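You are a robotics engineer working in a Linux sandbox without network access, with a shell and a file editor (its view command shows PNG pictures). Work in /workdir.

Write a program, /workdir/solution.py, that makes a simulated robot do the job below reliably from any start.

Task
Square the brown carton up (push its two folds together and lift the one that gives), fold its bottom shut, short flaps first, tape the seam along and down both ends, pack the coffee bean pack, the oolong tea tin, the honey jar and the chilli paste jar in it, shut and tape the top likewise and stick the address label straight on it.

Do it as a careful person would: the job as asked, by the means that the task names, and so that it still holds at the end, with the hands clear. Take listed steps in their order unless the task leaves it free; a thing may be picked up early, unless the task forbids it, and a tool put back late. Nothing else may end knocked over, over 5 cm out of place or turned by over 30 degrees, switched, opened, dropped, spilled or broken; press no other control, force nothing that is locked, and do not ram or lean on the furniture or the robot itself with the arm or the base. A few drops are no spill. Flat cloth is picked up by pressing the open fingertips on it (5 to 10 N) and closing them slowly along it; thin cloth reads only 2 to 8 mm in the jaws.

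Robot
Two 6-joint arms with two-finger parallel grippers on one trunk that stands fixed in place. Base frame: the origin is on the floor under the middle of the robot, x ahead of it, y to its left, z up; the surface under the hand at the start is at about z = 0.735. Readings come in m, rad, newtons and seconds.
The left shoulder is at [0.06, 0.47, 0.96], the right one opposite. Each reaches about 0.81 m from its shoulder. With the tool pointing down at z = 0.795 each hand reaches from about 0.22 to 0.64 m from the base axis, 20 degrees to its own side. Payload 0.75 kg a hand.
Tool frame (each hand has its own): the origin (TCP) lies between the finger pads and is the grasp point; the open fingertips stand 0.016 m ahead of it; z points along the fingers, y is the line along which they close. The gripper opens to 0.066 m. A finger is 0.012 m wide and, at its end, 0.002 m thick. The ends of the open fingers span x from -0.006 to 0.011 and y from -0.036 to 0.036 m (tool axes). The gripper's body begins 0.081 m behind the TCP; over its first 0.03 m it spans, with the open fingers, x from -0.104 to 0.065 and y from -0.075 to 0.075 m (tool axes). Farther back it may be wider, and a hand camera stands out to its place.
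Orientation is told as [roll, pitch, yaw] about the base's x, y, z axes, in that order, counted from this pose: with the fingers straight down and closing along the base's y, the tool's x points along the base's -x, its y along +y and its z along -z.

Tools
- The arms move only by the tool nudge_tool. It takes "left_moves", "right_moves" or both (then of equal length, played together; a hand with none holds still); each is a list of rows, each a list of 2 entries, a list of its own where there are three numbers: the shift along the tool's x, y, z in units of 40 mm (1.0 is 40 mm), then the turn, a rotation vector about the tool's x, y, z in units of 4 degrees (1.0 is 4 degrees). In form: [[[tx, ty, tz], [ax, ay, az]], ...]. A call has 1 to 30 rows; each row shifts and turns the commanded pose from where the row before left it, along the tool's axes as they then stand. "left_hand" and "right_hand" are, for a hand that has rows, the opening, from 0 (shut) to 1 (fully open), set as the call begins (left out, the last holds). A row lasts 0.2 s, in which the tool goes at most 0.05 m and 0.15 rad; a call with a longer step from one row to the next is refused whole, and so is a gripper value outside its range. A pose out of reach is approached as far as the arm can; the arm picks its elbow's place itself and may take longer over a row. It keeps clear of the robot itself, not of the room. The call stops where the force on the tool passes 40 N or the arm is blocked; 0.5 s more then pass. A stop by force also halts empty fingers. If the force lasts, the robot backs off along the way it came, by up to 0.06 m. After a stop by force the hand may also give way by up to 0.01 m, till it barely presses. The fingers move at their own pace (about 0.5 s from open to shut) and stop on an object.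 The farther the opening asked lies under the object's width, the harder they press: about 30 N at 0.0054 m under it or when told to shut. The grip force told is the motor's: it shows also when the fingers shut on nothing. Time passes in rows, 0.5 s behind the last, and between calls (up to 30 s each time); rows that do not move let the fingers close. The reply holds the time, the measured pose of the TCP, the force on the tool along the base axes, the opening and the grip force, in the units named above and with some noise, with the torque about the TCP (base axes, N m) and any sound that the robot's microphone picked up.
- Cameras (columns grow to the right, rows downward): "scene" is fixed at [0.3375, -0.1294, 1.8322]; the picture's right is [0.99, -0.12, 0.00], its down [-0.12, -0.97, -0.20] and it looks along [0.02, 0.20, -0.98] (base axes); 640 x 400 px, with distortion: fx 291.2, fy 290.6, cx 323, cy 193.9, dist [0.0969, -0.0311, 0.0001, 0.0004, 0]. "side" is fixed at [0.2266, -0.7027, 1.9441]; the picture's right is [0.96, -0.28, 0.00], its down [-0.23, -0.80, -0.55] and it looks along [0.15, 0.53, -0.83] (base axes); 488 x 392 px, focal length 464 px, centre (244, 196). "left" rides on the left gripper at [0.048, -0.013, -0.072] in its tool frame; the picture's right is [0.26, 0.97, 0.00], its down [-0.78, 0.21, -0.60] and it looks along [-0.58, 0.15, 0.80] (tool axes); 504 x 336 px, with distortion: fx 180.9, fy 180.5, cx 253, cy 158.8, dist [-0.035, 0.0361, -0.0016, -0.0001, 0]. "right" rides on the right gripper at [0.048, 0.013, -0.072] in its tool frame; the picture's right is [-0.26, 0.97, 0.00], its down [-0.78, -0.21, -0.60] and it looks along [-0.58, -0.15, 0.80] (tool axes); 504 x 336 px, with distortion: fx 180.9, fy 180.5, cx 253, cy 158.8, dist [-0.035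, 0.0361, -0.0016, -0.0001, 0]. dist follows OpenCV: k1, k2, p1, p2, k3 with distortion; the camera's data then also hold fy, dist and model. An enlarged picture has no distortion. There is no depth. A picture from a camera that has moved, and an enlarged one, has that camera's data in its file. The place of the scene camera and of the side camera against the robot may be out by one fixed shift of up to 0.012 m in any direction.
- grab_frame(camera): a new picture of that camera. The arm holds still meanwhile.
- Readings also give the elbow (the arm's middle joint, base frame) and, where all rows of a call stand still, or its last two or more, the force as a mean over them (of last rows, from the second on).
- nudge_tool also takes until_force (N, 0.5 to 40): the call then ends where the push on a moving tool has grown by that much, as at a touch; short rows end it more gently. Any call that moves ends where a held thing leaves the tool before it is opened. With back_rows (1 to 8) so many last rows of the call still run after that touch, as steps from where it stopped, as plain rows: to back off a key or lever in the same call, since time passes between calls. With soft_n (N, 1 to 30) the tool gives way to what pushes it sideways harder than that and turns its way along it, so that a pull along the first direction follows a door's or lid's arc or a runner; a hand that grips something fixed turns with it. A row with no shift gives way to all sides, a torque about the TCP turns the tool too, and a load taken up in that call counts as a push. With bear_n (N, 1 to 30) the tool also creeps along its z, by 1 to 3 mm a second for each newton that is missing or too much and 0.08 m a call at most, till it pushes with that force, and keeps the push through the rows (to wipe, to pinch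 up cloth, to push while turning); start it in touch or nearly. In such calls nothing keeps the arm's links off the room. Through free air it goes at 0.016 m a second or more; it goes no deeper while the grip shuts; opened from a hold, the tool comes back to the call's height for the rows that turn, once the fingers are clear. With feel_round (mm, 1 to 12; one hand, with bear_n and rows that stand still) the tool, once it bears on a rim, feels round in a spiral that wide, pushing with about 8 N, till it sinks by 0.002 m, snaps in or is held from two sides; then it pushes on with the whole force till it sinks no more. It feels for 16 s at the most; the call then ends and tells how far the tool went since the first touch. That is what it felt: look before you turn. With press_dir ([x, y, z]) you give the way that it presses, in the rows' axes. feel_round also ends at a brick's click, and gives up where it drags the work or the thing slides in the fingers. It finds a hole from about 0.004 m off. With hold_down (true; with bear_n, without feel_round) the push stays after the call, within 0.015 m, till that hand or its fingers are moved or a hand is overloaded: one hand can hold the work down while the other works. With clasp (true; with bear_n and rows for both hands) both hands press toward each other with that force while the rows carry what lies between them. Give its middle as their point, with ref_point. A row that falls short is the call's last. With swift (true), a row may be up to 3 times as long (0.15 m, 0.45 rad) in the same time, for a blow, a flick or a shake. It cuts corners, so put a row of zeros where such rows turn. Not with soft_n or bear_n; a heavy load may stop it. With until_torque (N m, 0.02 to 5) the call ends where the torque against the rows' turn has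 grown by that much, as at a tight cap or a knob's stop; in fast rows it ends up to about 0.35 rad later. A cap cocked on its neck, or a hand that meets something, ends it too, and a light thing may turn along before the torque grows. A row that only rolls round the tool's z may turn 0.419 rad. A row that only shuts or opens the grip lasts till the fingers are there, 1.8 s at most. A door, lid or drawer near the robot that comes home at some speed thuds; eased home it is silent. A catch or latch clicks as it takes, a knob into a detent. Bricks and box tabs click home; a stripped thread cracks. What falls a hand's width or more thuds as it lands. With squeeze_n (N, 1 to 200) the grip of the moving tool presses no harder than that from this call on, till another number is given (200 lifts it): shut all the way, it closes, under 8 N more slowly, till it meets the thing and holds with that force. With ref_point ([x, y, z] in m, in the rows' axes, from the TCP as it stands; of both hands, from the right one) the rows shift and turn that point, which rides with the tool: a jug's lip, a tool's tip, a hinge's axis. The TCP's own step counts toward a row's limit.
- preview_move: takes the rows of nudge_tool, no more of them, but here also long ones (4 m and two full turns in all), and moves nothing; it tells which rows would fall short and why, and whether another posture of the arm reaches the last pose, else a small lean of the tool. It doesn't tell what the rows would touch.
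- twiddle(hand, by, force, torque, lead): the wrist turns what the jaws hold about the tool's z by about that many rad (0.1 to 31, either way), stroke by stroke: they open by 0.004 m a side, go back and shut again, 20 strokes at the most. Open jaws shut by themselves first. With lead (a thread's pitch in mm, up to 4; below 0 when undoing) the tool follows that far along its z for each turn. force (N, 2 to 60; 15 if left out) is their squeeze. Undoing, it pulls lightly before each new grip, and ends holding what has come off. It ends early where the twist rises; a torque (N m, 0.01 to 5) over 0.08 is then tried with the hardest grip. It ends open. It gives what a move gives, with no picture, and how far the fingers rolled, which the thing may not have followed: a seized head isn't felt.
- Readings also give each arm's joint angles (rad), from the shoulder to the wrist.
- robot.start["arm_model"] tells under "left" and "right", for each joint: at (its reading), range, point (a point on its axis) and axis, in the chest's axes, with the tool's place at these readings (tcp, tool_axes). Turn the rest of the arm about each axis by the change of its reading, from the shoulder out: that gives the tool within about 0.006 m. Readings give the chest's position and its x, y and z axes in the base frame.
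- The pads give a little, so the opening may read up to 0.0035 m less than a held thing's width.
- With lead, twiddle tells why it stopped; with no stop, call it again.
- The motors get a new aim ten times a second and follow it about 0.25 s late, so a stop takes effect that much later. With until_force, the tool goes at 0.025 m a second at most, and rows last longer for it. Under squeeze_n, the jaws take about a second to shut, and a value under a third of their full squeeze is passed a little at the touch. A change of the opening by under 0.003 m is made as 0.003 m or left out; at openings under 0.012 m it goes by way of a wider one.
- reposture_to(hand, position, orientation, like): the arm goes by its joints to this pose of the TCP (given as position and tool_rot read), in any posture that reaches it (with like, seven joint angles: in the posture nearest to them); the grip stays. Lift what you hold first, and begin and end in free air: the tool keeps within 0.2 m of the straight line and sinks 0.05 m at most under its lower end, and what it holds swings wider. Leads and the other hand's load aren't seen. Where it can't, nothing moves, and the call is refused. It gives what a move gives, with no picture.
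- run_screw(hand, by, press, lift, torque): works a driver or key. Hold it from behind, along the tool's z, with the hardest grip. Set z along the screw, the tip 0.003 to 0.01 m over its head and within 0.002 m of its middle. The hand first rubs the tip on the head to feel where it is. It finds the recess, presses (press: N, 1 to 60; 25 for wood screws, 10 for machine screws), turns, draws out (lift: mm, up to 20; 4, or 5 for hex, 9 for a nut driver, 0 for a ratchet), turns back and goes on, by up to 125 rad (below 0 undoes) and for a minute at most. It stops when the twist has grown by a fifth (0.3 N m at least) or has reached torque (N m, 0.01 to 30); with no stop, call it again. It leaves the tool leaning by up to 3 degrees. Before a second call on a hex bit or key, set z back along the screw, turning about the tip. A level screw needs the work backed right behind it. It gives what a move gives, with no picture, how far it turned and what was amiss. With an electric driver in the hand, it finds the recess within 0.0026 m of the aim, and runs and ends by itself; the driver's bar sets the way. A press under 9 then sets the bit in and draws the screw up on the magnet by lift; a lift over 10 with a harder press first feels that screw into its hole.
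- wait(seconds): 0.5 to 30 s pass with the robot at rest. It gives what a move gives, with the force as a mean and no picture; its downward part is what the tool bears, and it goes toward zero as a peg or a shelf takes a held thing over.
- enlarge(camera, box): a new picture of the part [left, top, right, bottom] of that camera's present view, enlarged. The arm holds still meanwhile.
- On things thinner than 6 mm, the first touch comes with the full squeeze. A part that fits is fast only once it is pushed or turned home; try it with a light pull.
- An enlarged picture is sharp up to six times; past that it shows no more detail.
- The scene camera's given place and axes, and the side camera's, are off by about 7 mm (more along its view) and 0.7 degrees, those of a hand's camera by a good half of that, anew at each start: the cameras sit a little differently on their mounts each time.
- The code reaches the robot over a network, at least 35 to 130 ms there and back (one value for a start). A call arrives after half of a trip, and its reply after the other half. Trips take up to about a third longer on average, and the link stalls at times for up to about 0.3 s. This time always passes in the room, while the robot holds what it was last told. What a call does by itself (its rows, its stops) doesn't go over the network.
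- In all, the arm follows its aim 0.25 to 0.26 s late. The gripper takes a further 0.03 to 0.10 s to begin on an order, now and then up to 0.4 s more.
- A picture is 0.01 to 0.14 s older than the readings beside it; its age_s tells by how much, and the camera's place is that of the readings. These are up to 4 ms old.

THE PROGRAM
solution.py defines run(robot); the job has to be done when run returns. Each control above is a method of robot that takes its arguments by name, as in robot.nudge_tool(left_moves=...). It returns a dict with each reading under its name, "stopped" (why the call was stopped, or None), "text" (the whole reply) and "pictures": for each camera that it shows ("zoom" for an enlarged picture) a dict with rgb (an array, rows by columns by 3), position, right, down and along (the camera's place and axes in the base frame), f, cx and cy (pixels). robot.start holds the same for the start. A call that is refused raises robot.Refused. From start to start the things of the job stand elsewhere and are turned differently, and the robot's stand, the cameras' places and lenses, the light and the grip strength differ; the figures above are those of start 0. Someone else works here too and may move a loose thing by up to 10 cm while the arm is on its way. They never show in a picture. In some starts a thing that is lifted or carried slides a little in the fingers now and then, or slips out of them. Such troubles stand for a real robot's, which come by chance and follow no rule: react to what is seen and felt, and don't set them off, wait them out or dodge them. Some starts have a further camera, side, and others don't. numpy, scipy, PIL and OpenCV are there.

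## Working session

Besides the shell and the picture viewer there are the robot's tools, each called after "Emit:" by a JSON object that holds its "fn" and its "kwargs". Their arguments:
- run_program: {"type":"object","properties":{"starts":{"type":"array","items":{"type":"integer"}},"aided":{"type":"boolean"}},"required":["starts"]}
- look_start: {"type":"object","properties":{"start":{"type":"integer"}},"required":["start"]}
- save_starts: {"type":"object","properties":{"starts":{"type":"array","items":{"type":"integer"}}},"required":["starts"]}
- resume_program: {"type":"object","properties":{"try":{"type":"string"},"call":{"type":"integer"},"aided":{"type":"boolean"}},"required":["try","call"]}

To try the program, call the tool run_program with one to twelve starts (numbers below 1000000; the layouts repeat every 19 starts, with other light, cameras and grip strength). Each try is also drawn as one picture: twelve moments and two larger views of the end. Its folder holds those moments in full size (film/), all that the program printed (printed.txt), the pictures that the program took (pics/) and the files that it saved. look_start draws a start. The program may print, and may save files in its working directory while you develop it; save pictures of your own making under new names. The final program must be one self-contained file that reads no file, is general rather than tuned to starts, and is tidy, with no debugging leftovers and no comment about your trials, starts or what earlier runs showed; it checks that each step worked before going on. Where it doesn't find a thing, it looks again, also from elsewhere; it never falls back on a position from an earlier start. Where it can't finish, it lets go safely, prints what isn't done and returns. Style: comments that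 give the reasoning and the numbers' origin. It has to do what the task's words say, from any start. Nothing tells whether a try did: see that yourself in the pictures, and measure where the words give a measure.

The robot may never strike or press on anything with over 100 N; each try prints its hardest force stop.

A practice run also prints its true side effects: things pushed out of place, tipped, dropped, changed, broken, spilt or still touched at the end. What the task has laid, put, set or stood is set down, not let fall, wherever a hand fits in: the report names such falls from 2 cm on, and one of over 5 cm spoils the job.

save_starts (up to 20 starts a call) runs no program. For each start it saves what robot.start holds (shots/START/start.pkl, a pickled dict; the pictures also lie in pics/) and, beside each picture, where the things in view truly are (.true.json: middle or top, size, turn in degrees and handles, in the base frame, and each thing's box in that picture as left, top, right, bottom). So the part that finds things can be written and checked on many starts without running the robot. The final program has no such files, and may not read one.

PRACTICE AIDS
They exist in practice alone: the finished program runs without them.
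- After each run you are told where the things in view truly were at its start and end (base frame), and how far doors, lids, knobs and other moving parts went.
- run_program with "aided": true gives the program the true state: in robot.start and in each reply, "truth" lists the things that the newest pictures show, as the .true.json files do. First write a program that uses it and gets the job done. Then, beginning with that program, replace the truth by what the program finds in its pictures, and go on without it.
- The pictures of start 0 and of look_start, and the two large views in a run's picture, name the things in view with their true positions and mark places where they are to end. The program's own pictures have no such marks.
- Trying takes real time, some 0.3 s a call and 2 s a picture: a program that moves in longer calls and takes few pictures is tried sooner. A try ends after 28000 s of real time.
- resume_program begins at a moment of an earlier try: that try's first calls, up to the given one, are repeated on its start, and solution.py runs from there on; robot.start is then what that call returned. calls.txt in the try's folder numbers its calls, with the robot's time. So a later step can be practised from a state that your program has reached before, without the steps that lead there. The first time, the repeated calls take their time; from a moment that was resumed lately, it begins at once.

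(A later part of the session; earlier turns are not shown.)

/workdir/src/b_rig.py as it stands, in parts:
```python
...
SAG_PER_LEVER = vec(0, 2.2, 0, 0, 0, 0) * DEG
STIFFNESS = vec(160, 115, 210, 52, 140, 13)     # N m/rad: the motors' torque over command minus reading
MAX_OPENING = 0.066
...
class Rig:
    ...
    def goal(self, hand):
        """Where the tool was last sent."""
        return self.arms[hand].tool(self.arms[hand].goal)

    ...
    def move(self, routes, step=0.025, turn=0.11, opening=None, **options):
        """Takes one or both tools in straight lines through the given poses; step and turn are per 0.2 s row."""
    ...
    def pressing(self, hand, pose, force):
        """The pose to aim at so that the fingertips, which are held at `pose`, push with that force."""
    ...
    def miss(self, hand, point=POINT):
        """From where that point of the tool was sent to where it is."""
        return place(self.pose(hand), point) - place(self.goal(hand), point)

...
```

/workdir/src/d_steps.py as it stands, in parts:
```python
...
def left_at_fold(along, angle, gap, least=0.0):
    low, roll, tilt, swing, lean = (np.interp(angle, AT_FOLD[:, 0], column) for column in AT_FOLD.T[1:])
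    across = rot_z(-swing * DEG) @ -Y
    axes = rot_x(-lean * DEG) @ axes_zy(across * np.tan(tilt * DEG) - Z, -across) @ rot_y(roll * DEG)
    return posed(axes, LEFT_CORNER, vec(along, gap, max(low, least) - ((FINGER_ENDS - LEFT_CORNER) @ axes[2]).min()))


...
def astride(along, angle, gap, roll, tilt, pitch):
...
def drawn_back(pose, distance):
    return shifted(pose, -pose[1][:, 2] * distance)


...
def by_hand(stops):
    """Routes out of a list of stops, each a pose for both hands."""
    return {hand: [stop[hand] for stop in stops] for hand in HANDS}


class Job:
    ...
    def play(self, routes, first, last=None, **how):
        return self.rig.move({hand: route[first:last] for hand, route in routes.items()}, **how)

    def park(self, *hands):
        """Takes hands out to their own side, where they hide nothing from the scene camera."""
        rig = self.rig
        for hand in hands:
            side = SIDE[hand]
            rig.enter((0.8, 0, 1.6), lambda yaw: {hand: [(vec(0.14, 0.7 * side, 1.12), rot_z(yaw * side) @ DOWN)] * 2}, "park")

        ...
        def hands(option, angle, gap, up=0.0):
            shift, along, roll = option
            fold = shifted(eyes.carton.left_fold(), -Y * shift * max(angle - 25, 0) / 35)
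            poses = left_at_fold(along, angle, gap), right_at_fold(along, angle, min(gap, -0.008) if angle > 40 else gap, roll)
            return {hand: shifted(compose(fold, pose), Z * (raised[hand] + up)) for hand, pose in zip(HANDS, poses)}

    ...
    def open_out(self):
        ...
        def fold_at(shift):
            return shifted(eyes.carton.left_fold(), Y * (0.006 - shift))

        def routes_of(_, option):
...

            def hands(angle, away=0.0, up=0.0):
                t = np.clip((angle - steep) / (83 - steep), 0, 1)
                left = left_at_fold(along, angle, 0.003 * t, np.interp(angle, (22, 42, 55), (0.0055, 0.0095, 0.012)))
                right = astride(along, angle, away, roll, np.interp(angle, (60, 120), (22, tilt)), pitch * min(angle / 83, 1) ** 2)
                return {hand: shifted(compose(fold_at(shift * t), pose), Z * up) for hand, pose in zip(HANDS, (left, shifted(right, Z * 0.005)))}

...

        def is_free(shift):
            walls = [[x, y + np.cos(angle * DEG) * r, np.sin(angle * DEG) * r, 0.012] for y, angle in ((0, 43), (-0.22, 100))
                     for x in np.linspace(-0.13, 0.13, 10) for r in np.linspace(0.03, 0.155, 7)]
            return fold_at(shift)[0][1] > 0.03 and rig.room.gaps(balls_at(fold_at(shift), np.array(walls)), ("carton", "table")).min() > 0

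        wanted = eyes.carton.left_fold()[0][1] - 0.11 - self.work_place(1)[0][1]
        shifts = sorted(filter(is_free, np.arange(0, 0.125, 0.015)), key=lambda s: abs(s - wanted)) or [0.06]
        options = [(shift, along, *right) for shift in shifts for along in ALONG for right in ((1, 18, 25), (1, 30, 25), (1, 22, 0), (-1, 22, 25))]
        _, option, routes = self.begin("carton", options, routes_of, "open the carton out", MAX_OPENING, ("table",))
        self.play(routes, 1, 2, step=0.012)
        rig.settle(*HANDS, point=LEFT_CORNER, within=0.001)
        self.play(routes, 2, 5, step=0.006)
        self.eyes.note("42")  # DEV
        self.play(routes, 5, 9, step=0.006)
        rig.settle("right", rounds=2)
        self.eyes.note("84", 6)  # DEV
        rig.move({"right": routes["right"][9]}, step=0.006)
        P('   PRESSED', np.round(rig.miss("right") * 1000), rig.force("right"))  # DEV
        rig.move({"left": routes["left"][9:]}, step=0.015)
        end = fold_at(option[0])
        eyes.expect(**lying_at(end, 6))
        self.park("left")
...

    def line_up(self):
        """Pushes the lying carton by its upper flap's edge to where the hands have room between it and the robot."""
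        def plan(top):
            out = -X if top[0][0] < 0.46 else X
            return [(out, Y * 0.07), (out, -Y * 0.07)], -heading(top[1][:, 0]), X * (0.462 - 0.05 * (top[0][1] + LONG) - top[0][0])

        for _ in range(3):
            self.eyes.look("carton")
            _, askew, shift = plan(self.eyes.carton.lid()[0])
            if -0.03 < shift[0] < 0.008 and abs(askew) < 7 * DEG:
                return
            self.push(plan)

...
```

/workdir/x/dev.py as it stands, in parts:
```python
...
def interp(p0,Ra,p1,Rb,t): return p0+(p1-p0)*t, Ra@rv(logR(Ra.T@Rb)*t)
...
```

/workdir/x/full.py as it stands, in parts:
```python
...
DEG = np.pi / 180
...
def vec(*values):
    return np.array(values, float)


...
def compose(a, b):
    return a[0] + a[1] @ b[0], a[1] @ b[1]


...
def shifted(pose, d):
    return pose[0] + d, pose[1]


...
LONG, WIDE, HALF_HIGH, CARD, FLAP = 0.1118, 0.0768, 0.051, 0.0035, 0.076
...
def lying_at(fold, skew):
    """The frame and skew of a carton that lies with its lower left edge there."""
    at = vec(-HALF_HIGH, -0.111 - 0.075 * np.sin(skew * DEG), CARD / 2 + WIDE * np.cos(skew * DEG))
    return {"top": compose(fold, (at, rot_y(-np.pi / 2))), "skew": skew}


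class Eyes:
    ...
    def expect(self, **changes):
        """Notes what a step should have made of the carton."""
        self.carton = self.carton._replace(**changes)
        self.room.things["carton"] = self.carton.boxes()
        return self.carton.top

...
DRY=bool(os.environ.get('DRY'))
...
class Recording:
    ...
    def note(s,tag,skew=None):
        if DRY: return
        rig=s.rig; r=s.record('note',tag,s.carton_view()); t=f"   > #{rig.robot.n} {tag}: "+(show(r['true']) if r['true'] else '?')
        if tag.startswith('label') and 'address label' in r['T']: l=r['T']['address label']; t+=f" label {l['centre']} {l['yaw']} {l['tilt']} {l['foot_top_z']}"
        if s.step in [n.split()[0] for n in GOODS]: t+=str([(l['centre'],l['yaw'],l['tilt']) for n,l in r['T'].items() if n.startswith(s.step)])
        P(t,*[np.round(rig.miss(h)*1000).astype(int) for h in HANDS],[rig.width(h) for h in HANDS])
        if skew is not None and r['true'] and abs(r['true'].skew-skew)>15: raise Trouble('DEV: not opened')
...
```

```bash
cd /workdir && X="FIT\|SLIDE\|SET\|FLAT\|PUSH\|STOCK" C=170 ./S 097 square 14 0 3 6 7 9 16
```

```text
== 0
STEP square
 > #38 20: [0.372 0.014 0.76 ] yaw 0.7 tilt 91 skew 76 [2 7 0] [4 -15 -6] [0.066, 0.066]
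 > #40 60: [0.372 0.051 0.803] yaw 1.3 tilt 90 skew 32 [-1 3 -3] [6 -6 2] [0.0654, 0.066]
 CARTON [0.372 0.018 0.76 ] yaw -0.2 tilt 90 skew 72 off [7 1 0]
 CARTON [0.372 0.018 0.76 ] yaw -0.2 tilt 90 skew 72 off [0 0 0]
 > #66 42: [0.372 0.044 0.788] yaw -0.5 tilt 90 skew 57 [3 0 0] [1 -3 -1] [0.066, 0.066]
 > #70 84: [0.371 0.017 0.822] yaw -0.9 tilt 91 skew 20 up [0 0 5 0] [6 8 -1] [5 -2 8] [0.066, 0.0662]
 PRESSED [12. 3. 29.] [-2.5 -17. 23.9]
 > #74 alone: [0.36 0.049 0.801] yaw 0.3 tilt 90 skew 48 up [0 1 0 0] [3 2 -6] [-1 2 0] [0.066, 0.066]
 > #76 137: [0.361 0.17 0.785] yaw 1.7 tilt 90 skew 56 up [0 1 1 0] [3 2 -5] [0 1 1] [0.066, 0.066]
 CARTON [0.359 0.229 0.813] yaw 1.8 tilt 90 skew 3 off [-13 212 0]
STEP line1
 CARTON [0.359 0.229 0.813] yaw 1.8 tilt 90 skew 3 off [0 0 0]
 CARTON [0.359 0.229 0.813] yaw 1.8 tilt 90 skew 3 off [0 0 0]
== 3
STEP square
 > #60 20: [0.326 -0.057 0.761] yaw 5.4 tilt 91 skew 73 [-1 6 -2] [5 -14 -5] [0.0659, 0.0659]
 > #62 60: [0.325 -0.022 0.803] yaw 5.4 tilt 90 skew 32 [0 3 -3] [6 -9 1] [0.0657, 0.0659]
 CARTON [0.326 -0.054 0.76 ] yaw 3.8 tilt 90 skew 72 off [3 0 0]
 CARTON [0.326 -0.054 0.76 ] yaw 3.8 tilt 90 skew 72 off [0 0 0]
 CHOICE open the carton out 0.32 ((0.045), -0.03, 1, 18, 25)
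 > #84 42: [0.325 -0.029 0.79 ] yaw 3.5 tilt 90 skew 57 [0 1 -1] [2 -2 -1] [0.0659, 0.0659]
 > #88 84: [0.324 -0.023 0.821] yaw 2.2 tilt 91 skew 18 up [0 1 5 0] [5 10 -4] [4 1 5] [0.0659, 0.0664]
 PRESSED [10. 4. 22.] [-1.8 -11.2 18.2]
 > #92 alone: [0.316 -0.001 0.803] yaw 1.8 tilt 90 skew 42 up [0 1 0 0] [2 -2 -9] [2 -1 -1] [0.0659, 0.0659]
 > #94 137: [0.323 0.126 0.787] yaw -0.8 tilt 91 skew 51 up [0 1 1 0] [2 0 -8] [5 -2 4] [0.0659, 0.0659]
 CARTON [0.323 0.18 0.813] yaw -1.2 tilt 90 skew 3 off [2 206 0]
STEP line1
 CARTON [0.323 0.18 0.813] yaw -1.2 tilt 90 skew 3 off [0 0 0]
== 6
STEP square
 > #84 20: [0.35 0.125 0.758] yaw 14.1 tilt 91 skew 75 [-2 7 -4] [18 -21 -6] [0.0659, 0.0659]
 > #86 60: [0.338 0.135 0.803] yaw 12.7 tilt 90 skew 33 [-1 4 -4] [6 -6 0] [0.0659, 0.0659]
 CARTON [0.343 0.131 0.76 ] yaw 11.3 tilt 90 skew 72 off [2 -1 0]
 CARTON [0.343 0.131 0.76 ] yaw 11.3 tilt 90 skew 72 off [0 0 0]
 CHOICE open the carton out 0.16 ((0.105), -0.03, 1, 18, 25)
 > #109 42: [0.339 0.157 0.789] yaw 11.4 tilt 90 skew 58 [1 2 -1] [1 -2 0] [0.0659, 0.0659]
 > #113 84: [0.335 0.099 0.823] yaw 10.4 tilt 92 skew 20 up [0 1 3 0] [4 9 -4] [5 -1 6] [0.0659, 0.0662]
 PRESSED [13. 3. 29.] [0.8 -15.9 25.5]
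 > #117 alone: [0.321 0.127 0.797] yaw 9.3 tilt 90 skew 48 up [0 1 0 0] [0 -4 -5] [-1 -2 -4] [0.0659, 0.0659]
 > #119 137: [0.309 0.249 0.783] yaw 7.1 tilt 90 skew 54 up [0 1 0 0] [-2 -2 -4] [2 -3 -3] [0.0659, 0.0659]
 CARTON [0.302 0.306 0.813] yaw 6.3 tilt 90 skew 3 off [-28 208 0]
STEP line1
 CARTON [0.302 0.306 0.813] yaw 6.3 tilt 90 skew 3 off [0 0 0]
== 7
STEP square
 > #130 20: [0.323 0.056 0.758] yaw 0.4 tilt 91 skew 75 [3 7 1] [3 -14 -8] [0.0659, 0.0659]
 > #132 60: [0.323 0.093 0.804] yaw 1.0 tilt 90 skew 32 [-1 5 -3] [4 -5 1] [0.0659, 0.0659]
 CARTON [0.321 0.06 0.76 ] yaw 0.5 tilt 90 skew 72 off [2 0 0]
 CARTON [0.321 0.06 0.76 ] yaw 0.5 tilt 90 skew 72 off [0 0 0]
 > #156 42: [0.32 0.085 0.789] yaw -0.1 tilt 90 skew 56 [3 -1 1] [-1 -2 0] [0.0659, 0.0659]
 > #160 84: [0.319 0.027 0.821] yaw -0.1 tilt 90 skew 16 up [0 0 5 0] [8 5 -3] [4 -1 5] [0.0659, 0.0662]
 PRESSED [8. 0. 17.] [1.2 -6.7 17.6]
 > #164 alone: [0.319 0.025 0.812] yaw 0.1 tilt 90 skew 13 up [0 1 0 0] [4 1 -5] [8 0 17] [0.0659, 0.0662]
 > #166 137: [0.315 0.095 0.792] yaw 1.5 tilt 90 skew -45 up [0 1 0 0] [3 2 -4] [2 5 13] [0.0659, 0.0659]
 CARTON [0.314 0.025 0.813] yaw 2.5 tilt 90 skew 3 off [-7 -3 0]
STEP line1
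 CARTON [0.314 0.025 0.813] yaw 2.5 tilt 90 skew 3 off [0 0 0]
 CARTON [0.314 0.025 0.813] yaw 2.5 tilt 90 skew 3 off [0 0 0]
== 9
STEP square
 CHOICE squeeze the folds 0.9 (0, -0.03, 1)
 > #57 20: [0.426 -0.036 0.762] yaw 5.6 tilt 90 skew 85 [4 9 -3] [7 -15 -3] [0.0659, 0.0659]
 > #59 60: [0.422 -0. 0.802] yaw 6.0 tilt 90 skew 33 [3 5 -3] [6 -8 -1] [0.0659, 0.0659]
 CARTON [0.422 -0.033 0.76 ] yaw 5.1 tilt 90 skew 72 off [5 0 0]
 CARTON [0.422 -0.033 0.76 ] yaw 5.1 tilt 90 skew 72 off [0 0 0]
 > #81 42: [0.422 -0.007 0.79 ] yaw 4.6 tilt 90 skew 57 [0 1 0] [3 -2 2] [0.0656, 0.0659]
 > #85 84: [0.42 -0.019 0.823] yaw 3.2 tilt 91 skew 21 up [0 1 5 0] [7 9 -2] [5 -1 7] [0.0659, 0.0662]
TROUBLE square DEV: not opened
 > #86 trouble: [0.42 -0.019 0.823] yaw 3.2 tilt 91 skew 21 up [0 1 5 0] [7 9 -2] [5 -1 7] [0.0659, 0.0662]
== 16
STEP square
 > #56 20: [0.361 0.052 0.76 ] yaw 4.0 tilt 90 skew 75 [1 6 -1] [8 -15 -7] [0.066, 0.066]
 > #58 60: [0.36 0.09 0.803] yaw 4.1 tilt 90 skew 32 [1 4 -2] [7 -6 1] [0.066, 0.066]
 CARTON [0.359 0.056 0.76 ] yaw 2.5 tilt 90 skew 72 off [8 1 0]
 CARTON [0.359 0.056 0.76 ] yaw 2.5 tilt 90 skew 72 off [0 0 0]
 CHOICE open the carton out 0.38 ((0.12), -0.03, 1, 18, 25)
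 > #80 42: [0.36 0.082 0.788] yaw 2.5 tilt 90 skew 57 [1 1 1] [0 -2 -3] [0.066, 0.066]
 > #84 84: [0.358 0.012 0.821] yaw 2.2 tilt 91 skew 17 up [0 1 3 0] [6 8 -1] [3 1 5] [0.066, 0.0663]
 PRESSED [7. 2. 18.] [-0.4 -10.4 15.4]
 > #88 alone: [0.352 0.035 0.774] yaw 0.2 tilt 90 skew 63 up [0 1 1 0] [-1 -1 -7] [-2 0 -2] [0.066, 0.066]
 > #90 137: [0.352 0.035 0.774] yaw 0.2 tilt 90 skew 63 up [0 1 1 0] [-2 0 -6] [-1 -1 -2] [0.066, 0.066]
 CARTON [0.352 0.098 0.813] yaw 0.5 tilt 90 skew 3 off [-4 89 0]
STEP line1
 CARTON [0.352 0.098 0.813] yaw 0.5 tilt 90 skew 3 off [0 0 0]
```

```bash
cd /workdir && python3 - <<'E'
p='src/b_rig.py'; s=open(p).read()
s=s.replace("STIFFNESS = vec(160, 115, 210, 52, 140, 13) ","STIFFNESS = vec(170, 140, 240, 52, 140, 13) ")
open(p,'w').write(s)
p='src/d_steps.py'; s=open(p).read()
a=s.index("            def hands(angle, away=0.0, up=0.0):"); b=s.index("        def is_free(shift):")
s=s[:a]+'''            def hands(angle, down=0.0, away=0.0, up=0.0):
                fold = shifted(fold_at(shift * np.clip((angle - steep) / (85 - steep), 0, 1)), Z * up)
                high, slope = np.interp(angle, (22, 42, 60, 90), (0.0055, 0.0095, 0.014, 0.045)), max(angle, 35) * DEG
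                left = left_at_fold(along, angle, (CARD - (high - CARD) * np.cos(slope)) / np.sin(slope), high)
                right = astride(along, angle, away, roll, np.interp(angle, (60, 120), (22, tilt)), pitch * min(angle / 90, 1) ** 2)
                spring = Y * np.interp(angle, (start, start + 30, 100, 120), (0, 2.5, 2.5, 0)) * (down >= 0)
                return {"left": rig.pressing("left", compose(fold, left), -spring),
                        "right": rig.pressing("right", compose(fold, right), spring - Z * down)}

            stops = [(start, -1, 0.016, 0.05), (start, -1, 0.016)] + [(angle, -1) for angle in np.linspace(start, steep, 3)[:2]] + [(steep, 0)]
            stops += list(zip(np.linspace(steep, 85, 4)[1:], (0.5, 1.5, 3))) + [(92, 5), (99, 7)]
            routes = by_hand([hands(*stop) for stop in stops])
            routes["left"] += [drawn_back(routes["left"][-1], 0.025), shifted(drawn_back(routes["left"][-1], 0.07), Z * 0.03)]
            stops = [(108, 5), (120, 3), (130, 2.5), (138, 2.5), (125, 1.5), (110, -0.001), (100, -0.001), (90, -1, 0.003)]
            routes["right"] += [hands(*stop)["right"] for stop in stops] + [shifted(hands(86, -1, 0.008)["right"], Z * 0.04)]
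            return routes

'''+s[b:]
s=s.replace("Y * (0.006 - shift))","Y * (0.004 - shift))")
a=s.index("        self.play(routes, 5, 9, step=0.006)"); b=s.index("    def line_up(self):")
s=s[:a]+'''        self.play(routes, 5, 8, step=0.006)
        self.eyes.note("85")  # DEV
        self.play(routes, 8, 10, step=0.006)
        self.eyes.note("99")  # DEV
        rig.move({"left": routes["left"][10:]}, step=0.012)
        end = fold_at(option[0])
        eyes.expect(**lying_at(end, -5))
        self.park("left")
        self.eyes.note("alone")  # DEV
        if rig.miss("right")[2] < 0.005 and not DRY:
            rig.move({"right": shifted(rig.goal("right"), Z * 0.06)})
            eyes.expect(**lying_at(end, 55))
            return
        rig.move({"right": routes["right"][10:14]}, step=0.006)
        self.eyes.note("137")  # DEV
        rig.move({"right": routes["right"][14:]}, step=0.007)
        eyes.expect(**lying_at(end, 3))

'''+s[b:]
open(p,'w').write(s)
E
./build.py e2.py; time WHY="open the" C=330 T=6 ./dry 0 1 2 3 4 5 6 7 8 9 10 11 12 13 14 15 16 17 18
```

```text
layout 1 sim 210 s cpu 2 s 
layout 0 sim 210 s cpu 2 s 
WHY open the carton out -0.03 (0.06, -0.03, 1, 18, 25) | left slack 0.21 @12/20 platfo -0@16 b10 oolong 12@4 b13
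layout 2 sim 238 s cpu 3 s squeeze the folds 0.95; open the carton out -0.03; move the carton 0.9; take the far flap 0.8
layout 3 sim 234 s cpu 4 s open the carton out 0.84; take the far flap 0.8
layout 5 sim 210 s cpu 2 s 
layout 4 sim 232 s cpu 3 s take the far flap 0.8
layout 7 sim 208 s cpu 2 s 
WHY open the carton out 0.49 ((0.105), -0.03, 1, 18, 25) | left slack 0.37 @12/21 oolong 6@6 b13
layout 6 sim 236 s cpu 5 s slide the flat carton 0.87; open the carton out 0.49
layout 8 sim 241 s cpu 3 s squeeze the folds 0.92
layout 9 sim 227 s cpu 2 s 
layout 10 sim 211 s cpu 2 s 
layout 11 sim 226 s cpu 2 s take the far flap 0.8
layout 12 sim 194 s cpu 1 s 
layout 13 sim 213 s cpu 2 s fold the near flap 0.67
layout 14 sim 210 s cpu 2 s 
layout 15 sim 236 s cpu 3 s 
layout 16 sim 236 s cpu 3 s 
layout 18 sim 233 s cpu 3 s 
layout 17 sim 235 s cpu 6 s open the carton out 0.79
real	0m36.707s
user	1m9.023s
sys	0m1.487s
```

Emit:
{"fn": "run_program", "kwargs": {"starts": [0,2,3,6,9,16], "aided": true}}

```text
start 0: the program ran to its end; ended at 434 s after 317 calls; force stops 0; side effects: pc carton back bottom is still touched; pc carton front bottom is still touched; picture: runs/098_start0/film.png
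truly, at the start (base frame, m): brown carton middle [0.418, 0.085, 0.737], turned -91.0 degrees; coffee bean pack middle [0.379, 0.392, 0.779], turned 102.0 degrees; brown carton inside top [0.373, 0.085, 0.813], turned -91.0 degrees; oolong tea tin middle [0.36, 0.48, 0.776], turned 102.0 degrees; honey jar middle [0.467, 0.41, 0.771], turned 102.0 degrees; chilli paste jar middle [0.448, 0.498, 0.765], turned 102.0 degrees; address label middle [0.444, -0.406, 0.81], turned -90.0 degrees; flat produce tray middle [0.413, 0.445, 0.742], turned 102.0 degrees; brown carton back bottom flap middle [0.327, -0.064, 0.746], turned to 0.0 degrees (shut 90.0, open 0.0); brown carton front bottom flap middle [0.329, 0.086, 0.737], turned to 0.0 degrees (shut 90.0, open 0.0); brown carton back wall middle [0.416, -0.065, 0.746], turned to 178.0 degrees (shut 90.0, open 0.0); brown carton left bottom flap middle [0.334, 0.121, 0.743], turned to 0.0 degrees (shut 90.0, open 0.0); brown carton left wall middle [0.419, 0.12, 0.743], turned to 2.0 degrees (shut 90.0, open 0.0); brown carton back top flap middle [0.504, -0.067, 0.746], turned to 0.0 degrees (shut 90.0, open 0.0); brown carton front top flap middle [0.507, 0.083, 0.737], turned to 0.0 degrees (shut 90.0, open 0.0); brown carton left top flap middle [0.504, 0.118, 0.743], turned to 0.0 degrees (shut 90.0, open 0.0)
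truly, at the end (base frame, m): brown carton middle [0.344, 0.026, 0.922], turned -71.0 degrees; coffee bean pack middle [0.379, 0.392, 0.779], turned 102.0 degrees; brown carton inside top [0.415, 0.048, 0.97], turned -71.0 degrees; oolong tea tin middle [0.36, 0.48, 0.776], turned 102.0 degrees; honey jar middle [0.467, 0.41, 0.771], turned 102.0 degrees; chilli paste jar middle [0.448, 0.498, 0.765], turned 102.0 degrees; address label middle [0.444, -0.406, 0.81], turned -90.0 degrees; brown carton front bottom flap middle [0.343, 0.022, 1.01], turned to 4.4 degrees (shut 90.0, open 0.0); brown carton left bottom flap middle [0.387, 0.126, 1.001], turned to 47.6 degrees (shut 90.0, open 0.0); brown carton back bottom flap middle [0.484, 0.071, 1.019], turned to 2.8 degrees (shut 90.0, open 0.0); brown carton left wall middle [0.381, 0.157, 0.93], turned to 90.4 degrees (shut 90.0, open 0.0); brown carton right bottom flap middle [0.438, -0.027, 0.988], turned to 61.1 degrees (shut 90.0, open 0.0); brown carton back wall middle [0.489, 0.076, 0.93], turned to 89.6 degrees (shut 90.0, open 0.0); brown carton right wall middle [0.452, -0.055, 0.922], turned to 90.4 degrees (shut 90.0, open 0.0); brown carton front top flap middle [0.348, 0.031, 0.833], turned to 1.1 degrees (shut 90.0, open 0.0); brown carton left top flap middle [0.384, 0.161, 0.845], turned to 0.0 degrees (shut 90.0, open 0.0)
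truly, parts that move: brown carton back bottom flap turns from 90 (shut) to 0 (open) degrees: 0 at the start, -10.3 to 39.5 on the way, 2.8 at the end; brown carton front bottom flap turns from 90 (shut) to 0 (open) degrees: 0 at the start, -5.7 to 12.7 on the way, 4.4 at the end; brown carton back wall turns from 90 (shut) to 0 (open) degrees: 178 at the start, 45 to 178 on the way, 89.6 at the end; brown carton left bottom flap turns from 90 (shut) to 0 (open) degrees: 0 at the start, -0.5 to 89.8 on the way, 47.6 at the end; brown carton left wall turns from 90 (shut) to 0 (open) degrees: 2 at the start, 2 to 135 on the way, 90.4 at the end; brown carton back top flap turns from 90 (shut) to 0 (open) degrees: 0 at the start, 0 to 4.4 on the way, 1.4 at the end; brown carton front top flap turns from 90 (shut) to 0 (open) degrees: 0 at the start, -5.9 to 3.7 on the way, 1.1 at the end; brown carton left top flap turns from 90 (shut) to 0 (open) degrees: 0 at the start, 0 to 0 on the way, 0 at the end

start 2: the program ran to its end; ended at 315 s after 230 calls; force stops 0; side effects: none; picture: runs/098_start2/film.png
truly, at the start (base frame, m): brown carton middle [0.421, 0.072, 0.737], turned -95.0 degrees; coffee bean pack middle [0.436, 0.263, 0.779], turned 171.0 degrees; brown carton inside top [0.377, 0.076, 0.813], turned -95.0 degrees; oolong tea tin middle [0.347, 0.278, 0.776], turned 171.0 degrees; honey jar middle [0.451, 0.352, 0.771], turned 171.0 degrees; chilli paste jar middle [0.362, 0.367, 0.765], turned 171.0 degrees; address label middle [0.444, -0.406, 0.81], turned -90.0 degrees; brown carton back bottom flap middle [0.319, -0.069, 0.746], turned to 0.0 degrees (shut 90.0, open 0.0); brown carton back wall middle [0.408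, -0.077, 0.746], turned to 178.0 degrees (shut 90.0, open 0.0); brown carton front bottom flap middle [0.333, 0.08, 0.737], turned to 0.0 degrees (shut 90.0, open 0.0); brown carton back top flap middle [0.496, -0.086, 0.746], turned to 0.0 degrees (shut 90.0, open 0.0); brown carton left bottom flap middle [0.34, 0.115, 0.743], turned to 0.0 degrees (shut 90.0, open 0.0); brown carton left wall middle [0.425, 0.107, 0.743], turned to 2.0 degrees (shut 90.0, open 0.0); brown carton front top flap middle [0.51, 0.064, 0.737], turned to 0.0 degrees (shut 90.0, open 0.0); brown carton left top flap middle [0.509, 0.099, 0.743], turned to 0.0 degrees (shut 90.0, open 0.0); red tape gun middle [0.455, -0.261, 0.764], turned 1.0 degrees
truly, at the end (base frame, m): brown carton middle [0.494, -0.01, 0.737], turned -101.0 degrees; coffee bean pack middle [0.436, 0.264, 0.779], turned 171.0 degrees; brown carton inside top [0.45, -0.001, 0.813], turned -101.0 degrees; oolong tea tin middle [0.347, 0.278, 0.776], turned 171.0 degrees; honey jar middle [0.451, 0.353, 0.771], turned 171.0 degrees; chilli paste jar middle [0.362, 0.367, 0.765], turned 171.0 degrees; address label middle [0.444, -0.406, 0.81], turned -90.0 degrees
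truly, parts that move: brown carton back bottom flap turns from 90 (shut) to 0 (open) degrees: 0 at the start, 0 to 0.5 on the way, 0.5 at the end; brown carton back wall turns from 90 (shut) to 0 (open) degrees: 178 at the start, 45 to 178 on the way, 101.2 at the end; brown carton front bottom flap turns from 90 (shut) to 0 (open) degrees: 0 at the start, 0 to 0.2 on the way, 0 at the end; brown carton back top flap turns from 90 (shut) to 0 (open) degrees: 0 at the start, 0 to 1.6 on the way, 0.8 at the end; brown carton left bottom flap turns from 90 (shut) to 0 (open) degrees: 0 at the start, 0 to 4.5 on the way, 1.5 at the end; brown carton left wall turns from 90 (shut) to 0 (open) degrees: 2 at the start, 2 to 135 on the way, 78.8 at the end; brown carton front top flap turns from 90 (shut) to 0 (open) degrees: 0 at the start, 0 to 0.1 on the way, 0 at the end; brown carton left top flap turns from 90 (shut) to 0 (open) degrees: 0 at the start, 0 to 0 on the way, -0 at the end

start 3: the program ran to its end; ended at 211 s after 154 calls; force stops 0; side effects: none; picture: runs/098_start3/film.png
truly, at the start (base frame, m): brown carton middle [0.373, 0.016, 0.737], turned -91.0 degrees; coffee bean pack middle [0.516, 0.232, 0.779], turned -172.0 degrees; brown carton inside top [0.329, 0.017, 0.813], turned -91.0 degrees; oolong tea tin middle [0.427, 0.219, 0.776], turned -172.0 degrees; honey jar middle [0.503, 0.321, 0.771], turned -172.0 degrees; chilli paste jar middle [0.414, 0.308, 0.765], turned -172.0 degrees; address label middle [0.394, -0.456, 0.81], turned -90.0 degrees; brown carton back wall middle [0.37, -0.133, 0.746], turned to 178.0 degrees (shut 90.0, open 0.0); brown carton back bottom flap middle [0.282, -0.132,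 0.746], turned to 0.0 degrees (shut 90.0, open 0.0); brown carton left wall middle [0.374, 0.051, 0.743], turned to 2.0 degrees (shut 90.0, open 0.0); brown carton front bottom flap middle [0.285, 0.018, 0.737], turned to 0.0 degrees (shut 90.0, open 0.0); brown carton back top flap middle [0.459, -0.135, 0.746], turned to 0.0 degrees (shut 90.0, open 0.0); brown carton left bottom flap middle [0.289, 0.053, 0.743], turned to 0.0 degrees (shut 90.0, open 0.0); brown carton front top flap middle [0.462, 0.015, 0.737], turned to 0.0 degrees (shut 90.0, open 0.0); brown carton left top flap middle [0.459, 0.05, 0.743], turned to 0.0 degrees (shut 90.0, open 0.0); flat produce tray middle [0.465, 0.27, 0.742], turned -172.0 degrees
truly, at the end (base frame, m): brown carton middle [0.474, -0.01, 0.737], turned -82.0 degrees; coffee bean pack middle [0.516, 0.232, 0.779], turned -172.0 degrees; brown carton inside top [0.43, -0.016, 0.813], turned -82.0 degrees; oolong tea tin middle [0.426, 0.22, 0.776], turned -172.0 degrees; honey jar middle [0.503, 0.321, 0.771], turned -172.0 degrees; chilli paste jar middle [0.414, 0.308, 0.765], turned -172.0 degrees; address label middle [0.394, -0.456, 0.81], turned -90.0 degrees; brown carton back bottom flap middle [0.396, -0.099, 0.869], turned to -0.6 degrees (shut 90.0, open 0.0); brown carton left bottom flap middle [0.381, 0.05, 0.803], turned to 1.5 degrees (shut 90.0, open 0.0); brown carton back wall middle [0.484, -0.087, 0.869], turned to 121.5 degrees (shut 90.0, open 0.0); brown carton right bottom flap middle [0.41, -0.171, 0.802], turned to -0.2 degrees (shut 90.0, open 0.0); brown carton left wall middle [0.465, 0.062, 0.804], turned to 58.5 degrees (shut 90.0, open 0.0); brown carton right wall middle [0.494,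 -0.159, 0.802], turned to 58.5 degrees (shut 90.0, open 0.0); brown carton back top flap middle [0.572, -0.076, 0.869], turned to 0.0 degrees (shut 90.0, open 0.0); brown carton left top flap middle [0.549, 0.073, 0.804], turned to 0.2 degrees (shut 90.0, open 0.0); brown carton front bottom flap middle [0.386, -0.022, 0.738], turned to 1.1 degrees (shut 90.0, open 0.0)
truly, parts that move: brown carton back wall turns from 90 (shut) to 0 (open) degrees: 178 at the start, 62.3 to 178 on the way, 121.5 at the end; brown carton back bottom flap turns from 90 (shut) to 0 (open) degrees: 0 at the start, -0.6 to 0.8 on the way, -0.6 at the end; brown carton left wall turns from 90 (shut) to 0 (open) degrees: 2 at the start, 2 to 117.7 on the way, 58.5 at the end; brown carton front bottom flap turns from 90 (shut) to 0 (open) degrees: 0 at the start, -0.1 to 2.7 on the way, 1.1 at the end; brown carton back top flap turns from 90 (shut) to 0 (open) degrees: 0 at the start, 0 to 0 on the way, 0 at the end; brown carton left bottom flap turns from 90 (shut) to 0 (open) degrees: 0 at the start, 0 to 5.7 on the way, 1.5 at the end; brown carton front top flap turns from 90 (shut) to 0 (open) degrees: 0 at the start, 0 to 0 on the way, 0 at the end; brown carton left top flap turns from 90 (shut) to 0 (open) degrees: 0 at the start, 0 to 0.2 on the way, 0.2 at the end

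start 6: the program ran to its end; ended at 315 s after 226 calls; force stops 0; side effects: none; picture: runs/098_start6/film.png
truly, at the start (base frame, m): brown carton middle [0.445, 0.229, 0.737], turned -90.0 degrees; coffee bean pack middle [0.482, 0.45, 0.779], turned -158.0 degrees; brown carton inside top [0.4, 0.229, 0.813], turned -90.0 degrees; oolong tea tin middle [0.399, 0.417, 0.776], turned -158.0 degrees; honey jar middle [0.449, 0.533, 0.771], turned -158.0 degrees; chilli paste jar middle [0.366, 0.5, 0.765], turned -158.0 degrees; address label middle [0.444, -0.256, 0.81], turned -90.0 degrees; flat produce tray middle [0.424, 0.475, 0.742], turned -158.0 degrees; label feeder middle [0.47, -0.256, 0.772], turned -90.0 degrees; brown carton left bottom flap middle [0.36, 0.264, 0.743], turned to 0.0 degrees (shut 90.0, open 0.0); brown carton left wall middle [0.445, 0.264, 0.743], turned to 2.0 degrees (shut 90.0, open 0.0); brown carton front bottom flap middle [0.356, 0.229, 0.737], turned to 0.0 degrees (shut 90.0, open 0.0); brown carton left top flap middle [0.53, 0.264, 0.743], turned to 0.0 degrees (shut 90.0, open 0.0)
truly, at the end (base frame, m): brown carton middle [0.438, 0.194, 0.737], turned -90.0 degrees; coffee bean pack middle [0.482, 0.45, 0.779], turned -158.0 degrees; brown carton inside top [0.393, 0.194, 0.813], turned -90.0 degrees; oolong tea tin middle [0.399, 0.417, 0.776], turned -158.0 degrees; honey jar middle [0.449, 0.534, 0.771], turned -158.0 degrees; chilli paste jar middle [0.366, 0.5, 0.765], turned -158.0 degrees; address label middle [0.444, -0.256, 0.81], turned -90.0 degrees; brown carton back bottom flap middle [0.349, 0.131, 0.876], turned to 1.2 degrees (shut 90.0, open 0.0); brown carton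 right bottom flap middle [0.353, 0.051, 0.806], turned to -0.0 degrees (shut 90.0, open 0.0); brown carton left bottom flap middle [0.353, 0.273, 0.807], turned to 1.3 degrees (shut 90.0, open 0.0); brown carton back wall middle [0.438, 0.131, 0.877], turned to 114.9 degrees (shut 90.0, open 0.0); brown carton right wall middle [0.438, 0.05, 0.806], turned to 65.1 degrees (shut 90.0, open 0.0); brown carton left wall middle [0.438, 0.274, 0.808], turned to 65.1 degrees (shut 90.0, open 0.0); brown carton front bottom flap middle [0.349, 0.194, 0.737], turned to 1.1 degrees (shut 90.0, open 0.0); brown carton back top flap middle [0.527, 0.131, 0.877], turned to 0.0 degrees (shut 90.0, open 0.0); brown carton right top flap middle [0.523, 0.051, 0.806], turned to -0.0 degrees (shut 90.0, open 0.0)
truly, parts that move: brown carton left bottom flap turns from 90 (shut) to 0 (open) degrees: 0 at the start, 0 to 7.1 on the way, 1.3 at the end; brown carton left wall turns from 90 (shut) to 0 (open) degrees: 2 at the start, 2 to 79.8 on the way, 65.1 at the end; brown carton front bottom flap turns from 90 (shut) to 0 (open) degrees: 0 at the start, 0 to 4.2 on the way, 1.1 at the end; brown carton left top flap turns from 90 (shut) to 0 (open) degrees: 0 at the start, 0 to 1 on the way, 1 at the end; brown carton front top flap turns from 90 (shut) to 0 (open) degrees: 0 at the start, 0 to 0.4 on the way, 0.3 at the end; brown carton back wall turns from 90 (shut) to 0 (open) degrees: 178 at the start, 65.7 to 178 on the way, 114.9 at the end; brown carton back bottom flap turns from 90 (shut) to 0 (open) degrees: 0 at the start, -0.9 to 1.2 on the way, 1.2 at the end; brown carton back top flap turns from 90 (shut) to 0 (open) degrees: 0 at the start, 0 to 0 on the way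, 0 at the end

start 9: the program ran to its end; ended at 136 s after 101 calls; force stops 0; side effects: none; picture: runs/098_start9/film.png
truly, at the start (base frame, m): brown carton middle [0.475, 0.043, 0.737], turned -84.0 degrees; coffee bean pack middle [0.486, 0.291, 0.779], turned 117.0 degrees; brown carton inside top [0.431, 0.038, 0.813], turned -84.0 degrees; oolong tea tin middle [0.445, 0.371, 0.776], turned 117.0 degrees; honey jar middle [0.566, 0.332, 0.771], turned 117.0 degrees; chilli paste jar middle [0.525, 0.412, 0.765], turned 117.0 degrees; address label middle [0.494, -0.456, 0.81], turned -90.0 degrees; flat produce tray middle [0.505, 0.351, 0.742], turned 117.0 degrees; brown carton left bottom flap middle [0.387, 0.069, 0.743], turned to 0.0 degrees (shut 90.0, open 0.0); brown carton left wall middle [0.472, 0.078, 0.743], turned to 2.0 degrees (shut 90.0, open 0.0); brown carton back bottom flap middle [0.402, -0.116, 0.746], turned to 0.0 degrees (shut 90.0, open 0.0); brown carton left top flap middle [0.556, 0.086, 0.743], turned to 0.0 degrees (shut 90.0, open 0.0); brown carton front bottom flap middle [0.387, 0.034, 0.737], turned to 0.0 degrees (shut 90.0, open 0.0); brown carton front top flap middle [0.564, 0.052, 0.737], turned to 0.0 degrees (shut 90.0, open 0.0); brown carton back wall middle [0.491, -0.106, 0.746], turned to 178.0 degrees (shut 90.0, open 0.0); brown carton back top flap middle [0.579, -0.097, 0.746], turned to 0.0 degrees (shut 90.0, open 0.0)
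truly, at the end (base frame, m): brown carton middle [0.464, 0.116, 0.737], turned -89.0 degrees; coffee bean pack middle [0.486, 0.291, 0.779], turned 117.0 degrees; brown carton inside top [0.419, 0.115, 0.813], turned -89.0 degrees; oolong tea tin middle [0.445, 0.371, 0.776], turned 117.0 degrees; honey jar middle [0.566, 0.332, 0.771], turned 117.0 degrees; chilli paste jar middle [0.525, 0.412, 0.765], turned 117.0 degrees; address label middle [0.494, -0.456, 0.81], turned -90.0 degrees
truly, parts that move: brown carton left bottom flap turns from 90 (shut) to 0 (open) degrees: 0 at the start, 0 to 5.4 on the way, 0.8 at the end; brown carton left wall turns from 90 (shut) to 0 (open) degrees: 2 at the start, 2 to 75.9 on the way, 25 at the end; brown carton back bottom flap turns from 90 (shut) to 0 (open) degrees: 0 at the start, 0 to 0 on the way, 0 at the end; brown carton left top flap turns from 90 (shut) to 0 (open) degrees: 0 at the start, 0 to 0 on the way, 0 at the end; brown carton front bottom flap turns from 90 (shut) to 0 (open) degrees: 0 at the start, -0.2 to 0.6 on the way, 0.6 at the end; brown carton front top flap turns from 90 (shut) to 0 (open) degrees: 0 at the start, 0 to 0 on the way, 0 at the end; brown carton back wall turns from 90 (shut) to 0 (open) degrees: 178 at the start, 104.2 to 178 on the way, 155 at the end; brown carton back top flap turns from 90 (shut) to 0 (open) degrees: 0 at the start, 0 to 0 on the way, 0 at the end

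start 16: the program ran to its end; ended at 312 s after 191 calls; force stops 0; side effects: none; picture: runs/098_start16/film.png
truly, at the start (base frame, m): brown carton middle [0.42, 0.117, 0.737], turned -93.0 degrees; coffee bean pack middle [0.439, 0.409, 0.779], turned 16.0 degrees; brown carton inside top [0.375, 0.12, 0.813], turned -93.0 degrees; oolong tea tin middle [0.526, 0.434, 0.776], turned 16.0 degrees; honey jar middle [0.464, 0.322, 0.771], turned 16.0 degrees; chilli paste jar middle [0.551, 0.347, 0.765], turned 16.0 degrees; address label middle [0.444, -0.356, 0.81], turned -90.0 degrees; brown carton back bottom flap middle [0.323, -0.027, 0.746], turned to 0.0 degrees (shut 90.0, open 0.0); brown carton left bottom flap middle [0.337, 0.157, 0.743], turned to 0.0 degrees (shut 90.0, open 0.0); brown carton back wall middle [0.412, -0.032, 0.746], turned to 178.0 degrees (shut 90.0, open 0.0); brown carton left wall middle [0.422, 0.153, 0.743], turned to 2.0 degrees (shut 90.0, open 0.0); brown carton front bottom flap middle [0.331, 0.122, 0.737], turned to 0.0 degrees (shut 90.0, open 0.0); flat produce tray middle [0.495, 0.378, 0.742], turned 16.0 degrees; brown carton left top flap middle [0.506, 0.148, 0.743], turned to 0.0 degrees (shut 90.0, open 0.0); brown carton back top flap middle [0.5, -0.037, 0.746], turned to 0.0 degrees (shut 90.0, open 0.0); brown carton front top flap middle [0.508, 0.113, 0.737], turned to 0.0 degrees (shut 90.0, open 0.0)
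truly, at the end (base frame, m): brown carton middle [0.335, 0.011, 0.861], turned -88.0 degrees; coffee bean pack middle [0.439, 0.409, 0.779], turned 16.0 degrees; brown carton inside top [0.412, 0.013, 0.906], turned -88.0 degrees; oolong tea tin middle [0.526, 0.434, 0.776], turned 16.0 degrees; honey jar middle [0.464, 0.322, 0.771], turned 16.0 degrees; chilli paste jar middle [0.551, 0.347, 0.765], turned 16.0 degrees; address label middle [0.444, -0.356, 0.81], turned -90.0 degrees; brown carton front bottom flap middle [0.365, 0.012, 0.936], turned to 52.2 degrees (shut 90.0, open 0.0); brown carton back bottom flap middle [0.461, 0.01, 0.939], turned to 45.6 degrees (shut 90.0, open 0.0); brown carton left bottom flap middle [0.409, 0.085, 0.909], turned to 88.3 degrees (shut 90.0, open 0.0); brown carton right bottom flap middle [0.415, -0.063, 0.91], turned to 88.0 degrees (shut 90.0, open 0.0); brown carton left wall middle [0.409, 0.123, 0.861], turned to 88.4 degrees (shut 90.0, open 0.0); brown carton right wall middle [0.415, -0.101, 0.861], turned to 88.4 degrees (shut 90.0, open 0.0); brown carton back wall middle [0.489, 0.011, 0.861], turned to 91.6 degrees (shut 90.0, open 0.0); brown carton left top flap middle [0.409, 0.123, 0.777], turned to 0.1 degrees (shut 90.0, open 0.0); brown carton front top flap middle [0.336, 0.011, 0.773], turned to 2.0 degrees (shut 90.0, open 0.0)
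truly, parts that move: brown carton back bottom flap turns from 90 (shut) to 0 (open) degrees: 0 at the start, -2.2 to 90.3 on the way, 45.6 at the end; brown carton left bottom flap turns from 90 (shut) to 0 (open) degrees: 0 at the start, -0.6 to 90.5 on the way, 88.3 at the end; brown carton back wall turns from 90 (shut) to 0 (open) degrees: 178 at the start, 45 to 178 on the way, 91.6 at the end; brown carton left wall turns from 90 (shut) to 0 (open) degrees: 2 at the start, 2 to 135 on the way, 88.4 at the end; brown carton front bottom flap turns from 90 (shut) to 0 (open) degrees: 0 at the start, -1.3 to 90.3 on the way, 52.2 at the end; brown carton left top flap turns from 90 (shut) to 0 (open) degrees: 0 at the start, 0 to 0.1 on the way, 0.1 at the end; brown carton back top flap turns from 90 (shut) to 0 (open) degrees: 0 at the start, 0 to 1 on the way, 1 at the end; brown carton front top flap turns from 90 (shut) to 0 (open) degrees: 0 at the start, -2 to 3.8 on the way, 2 at the end
```

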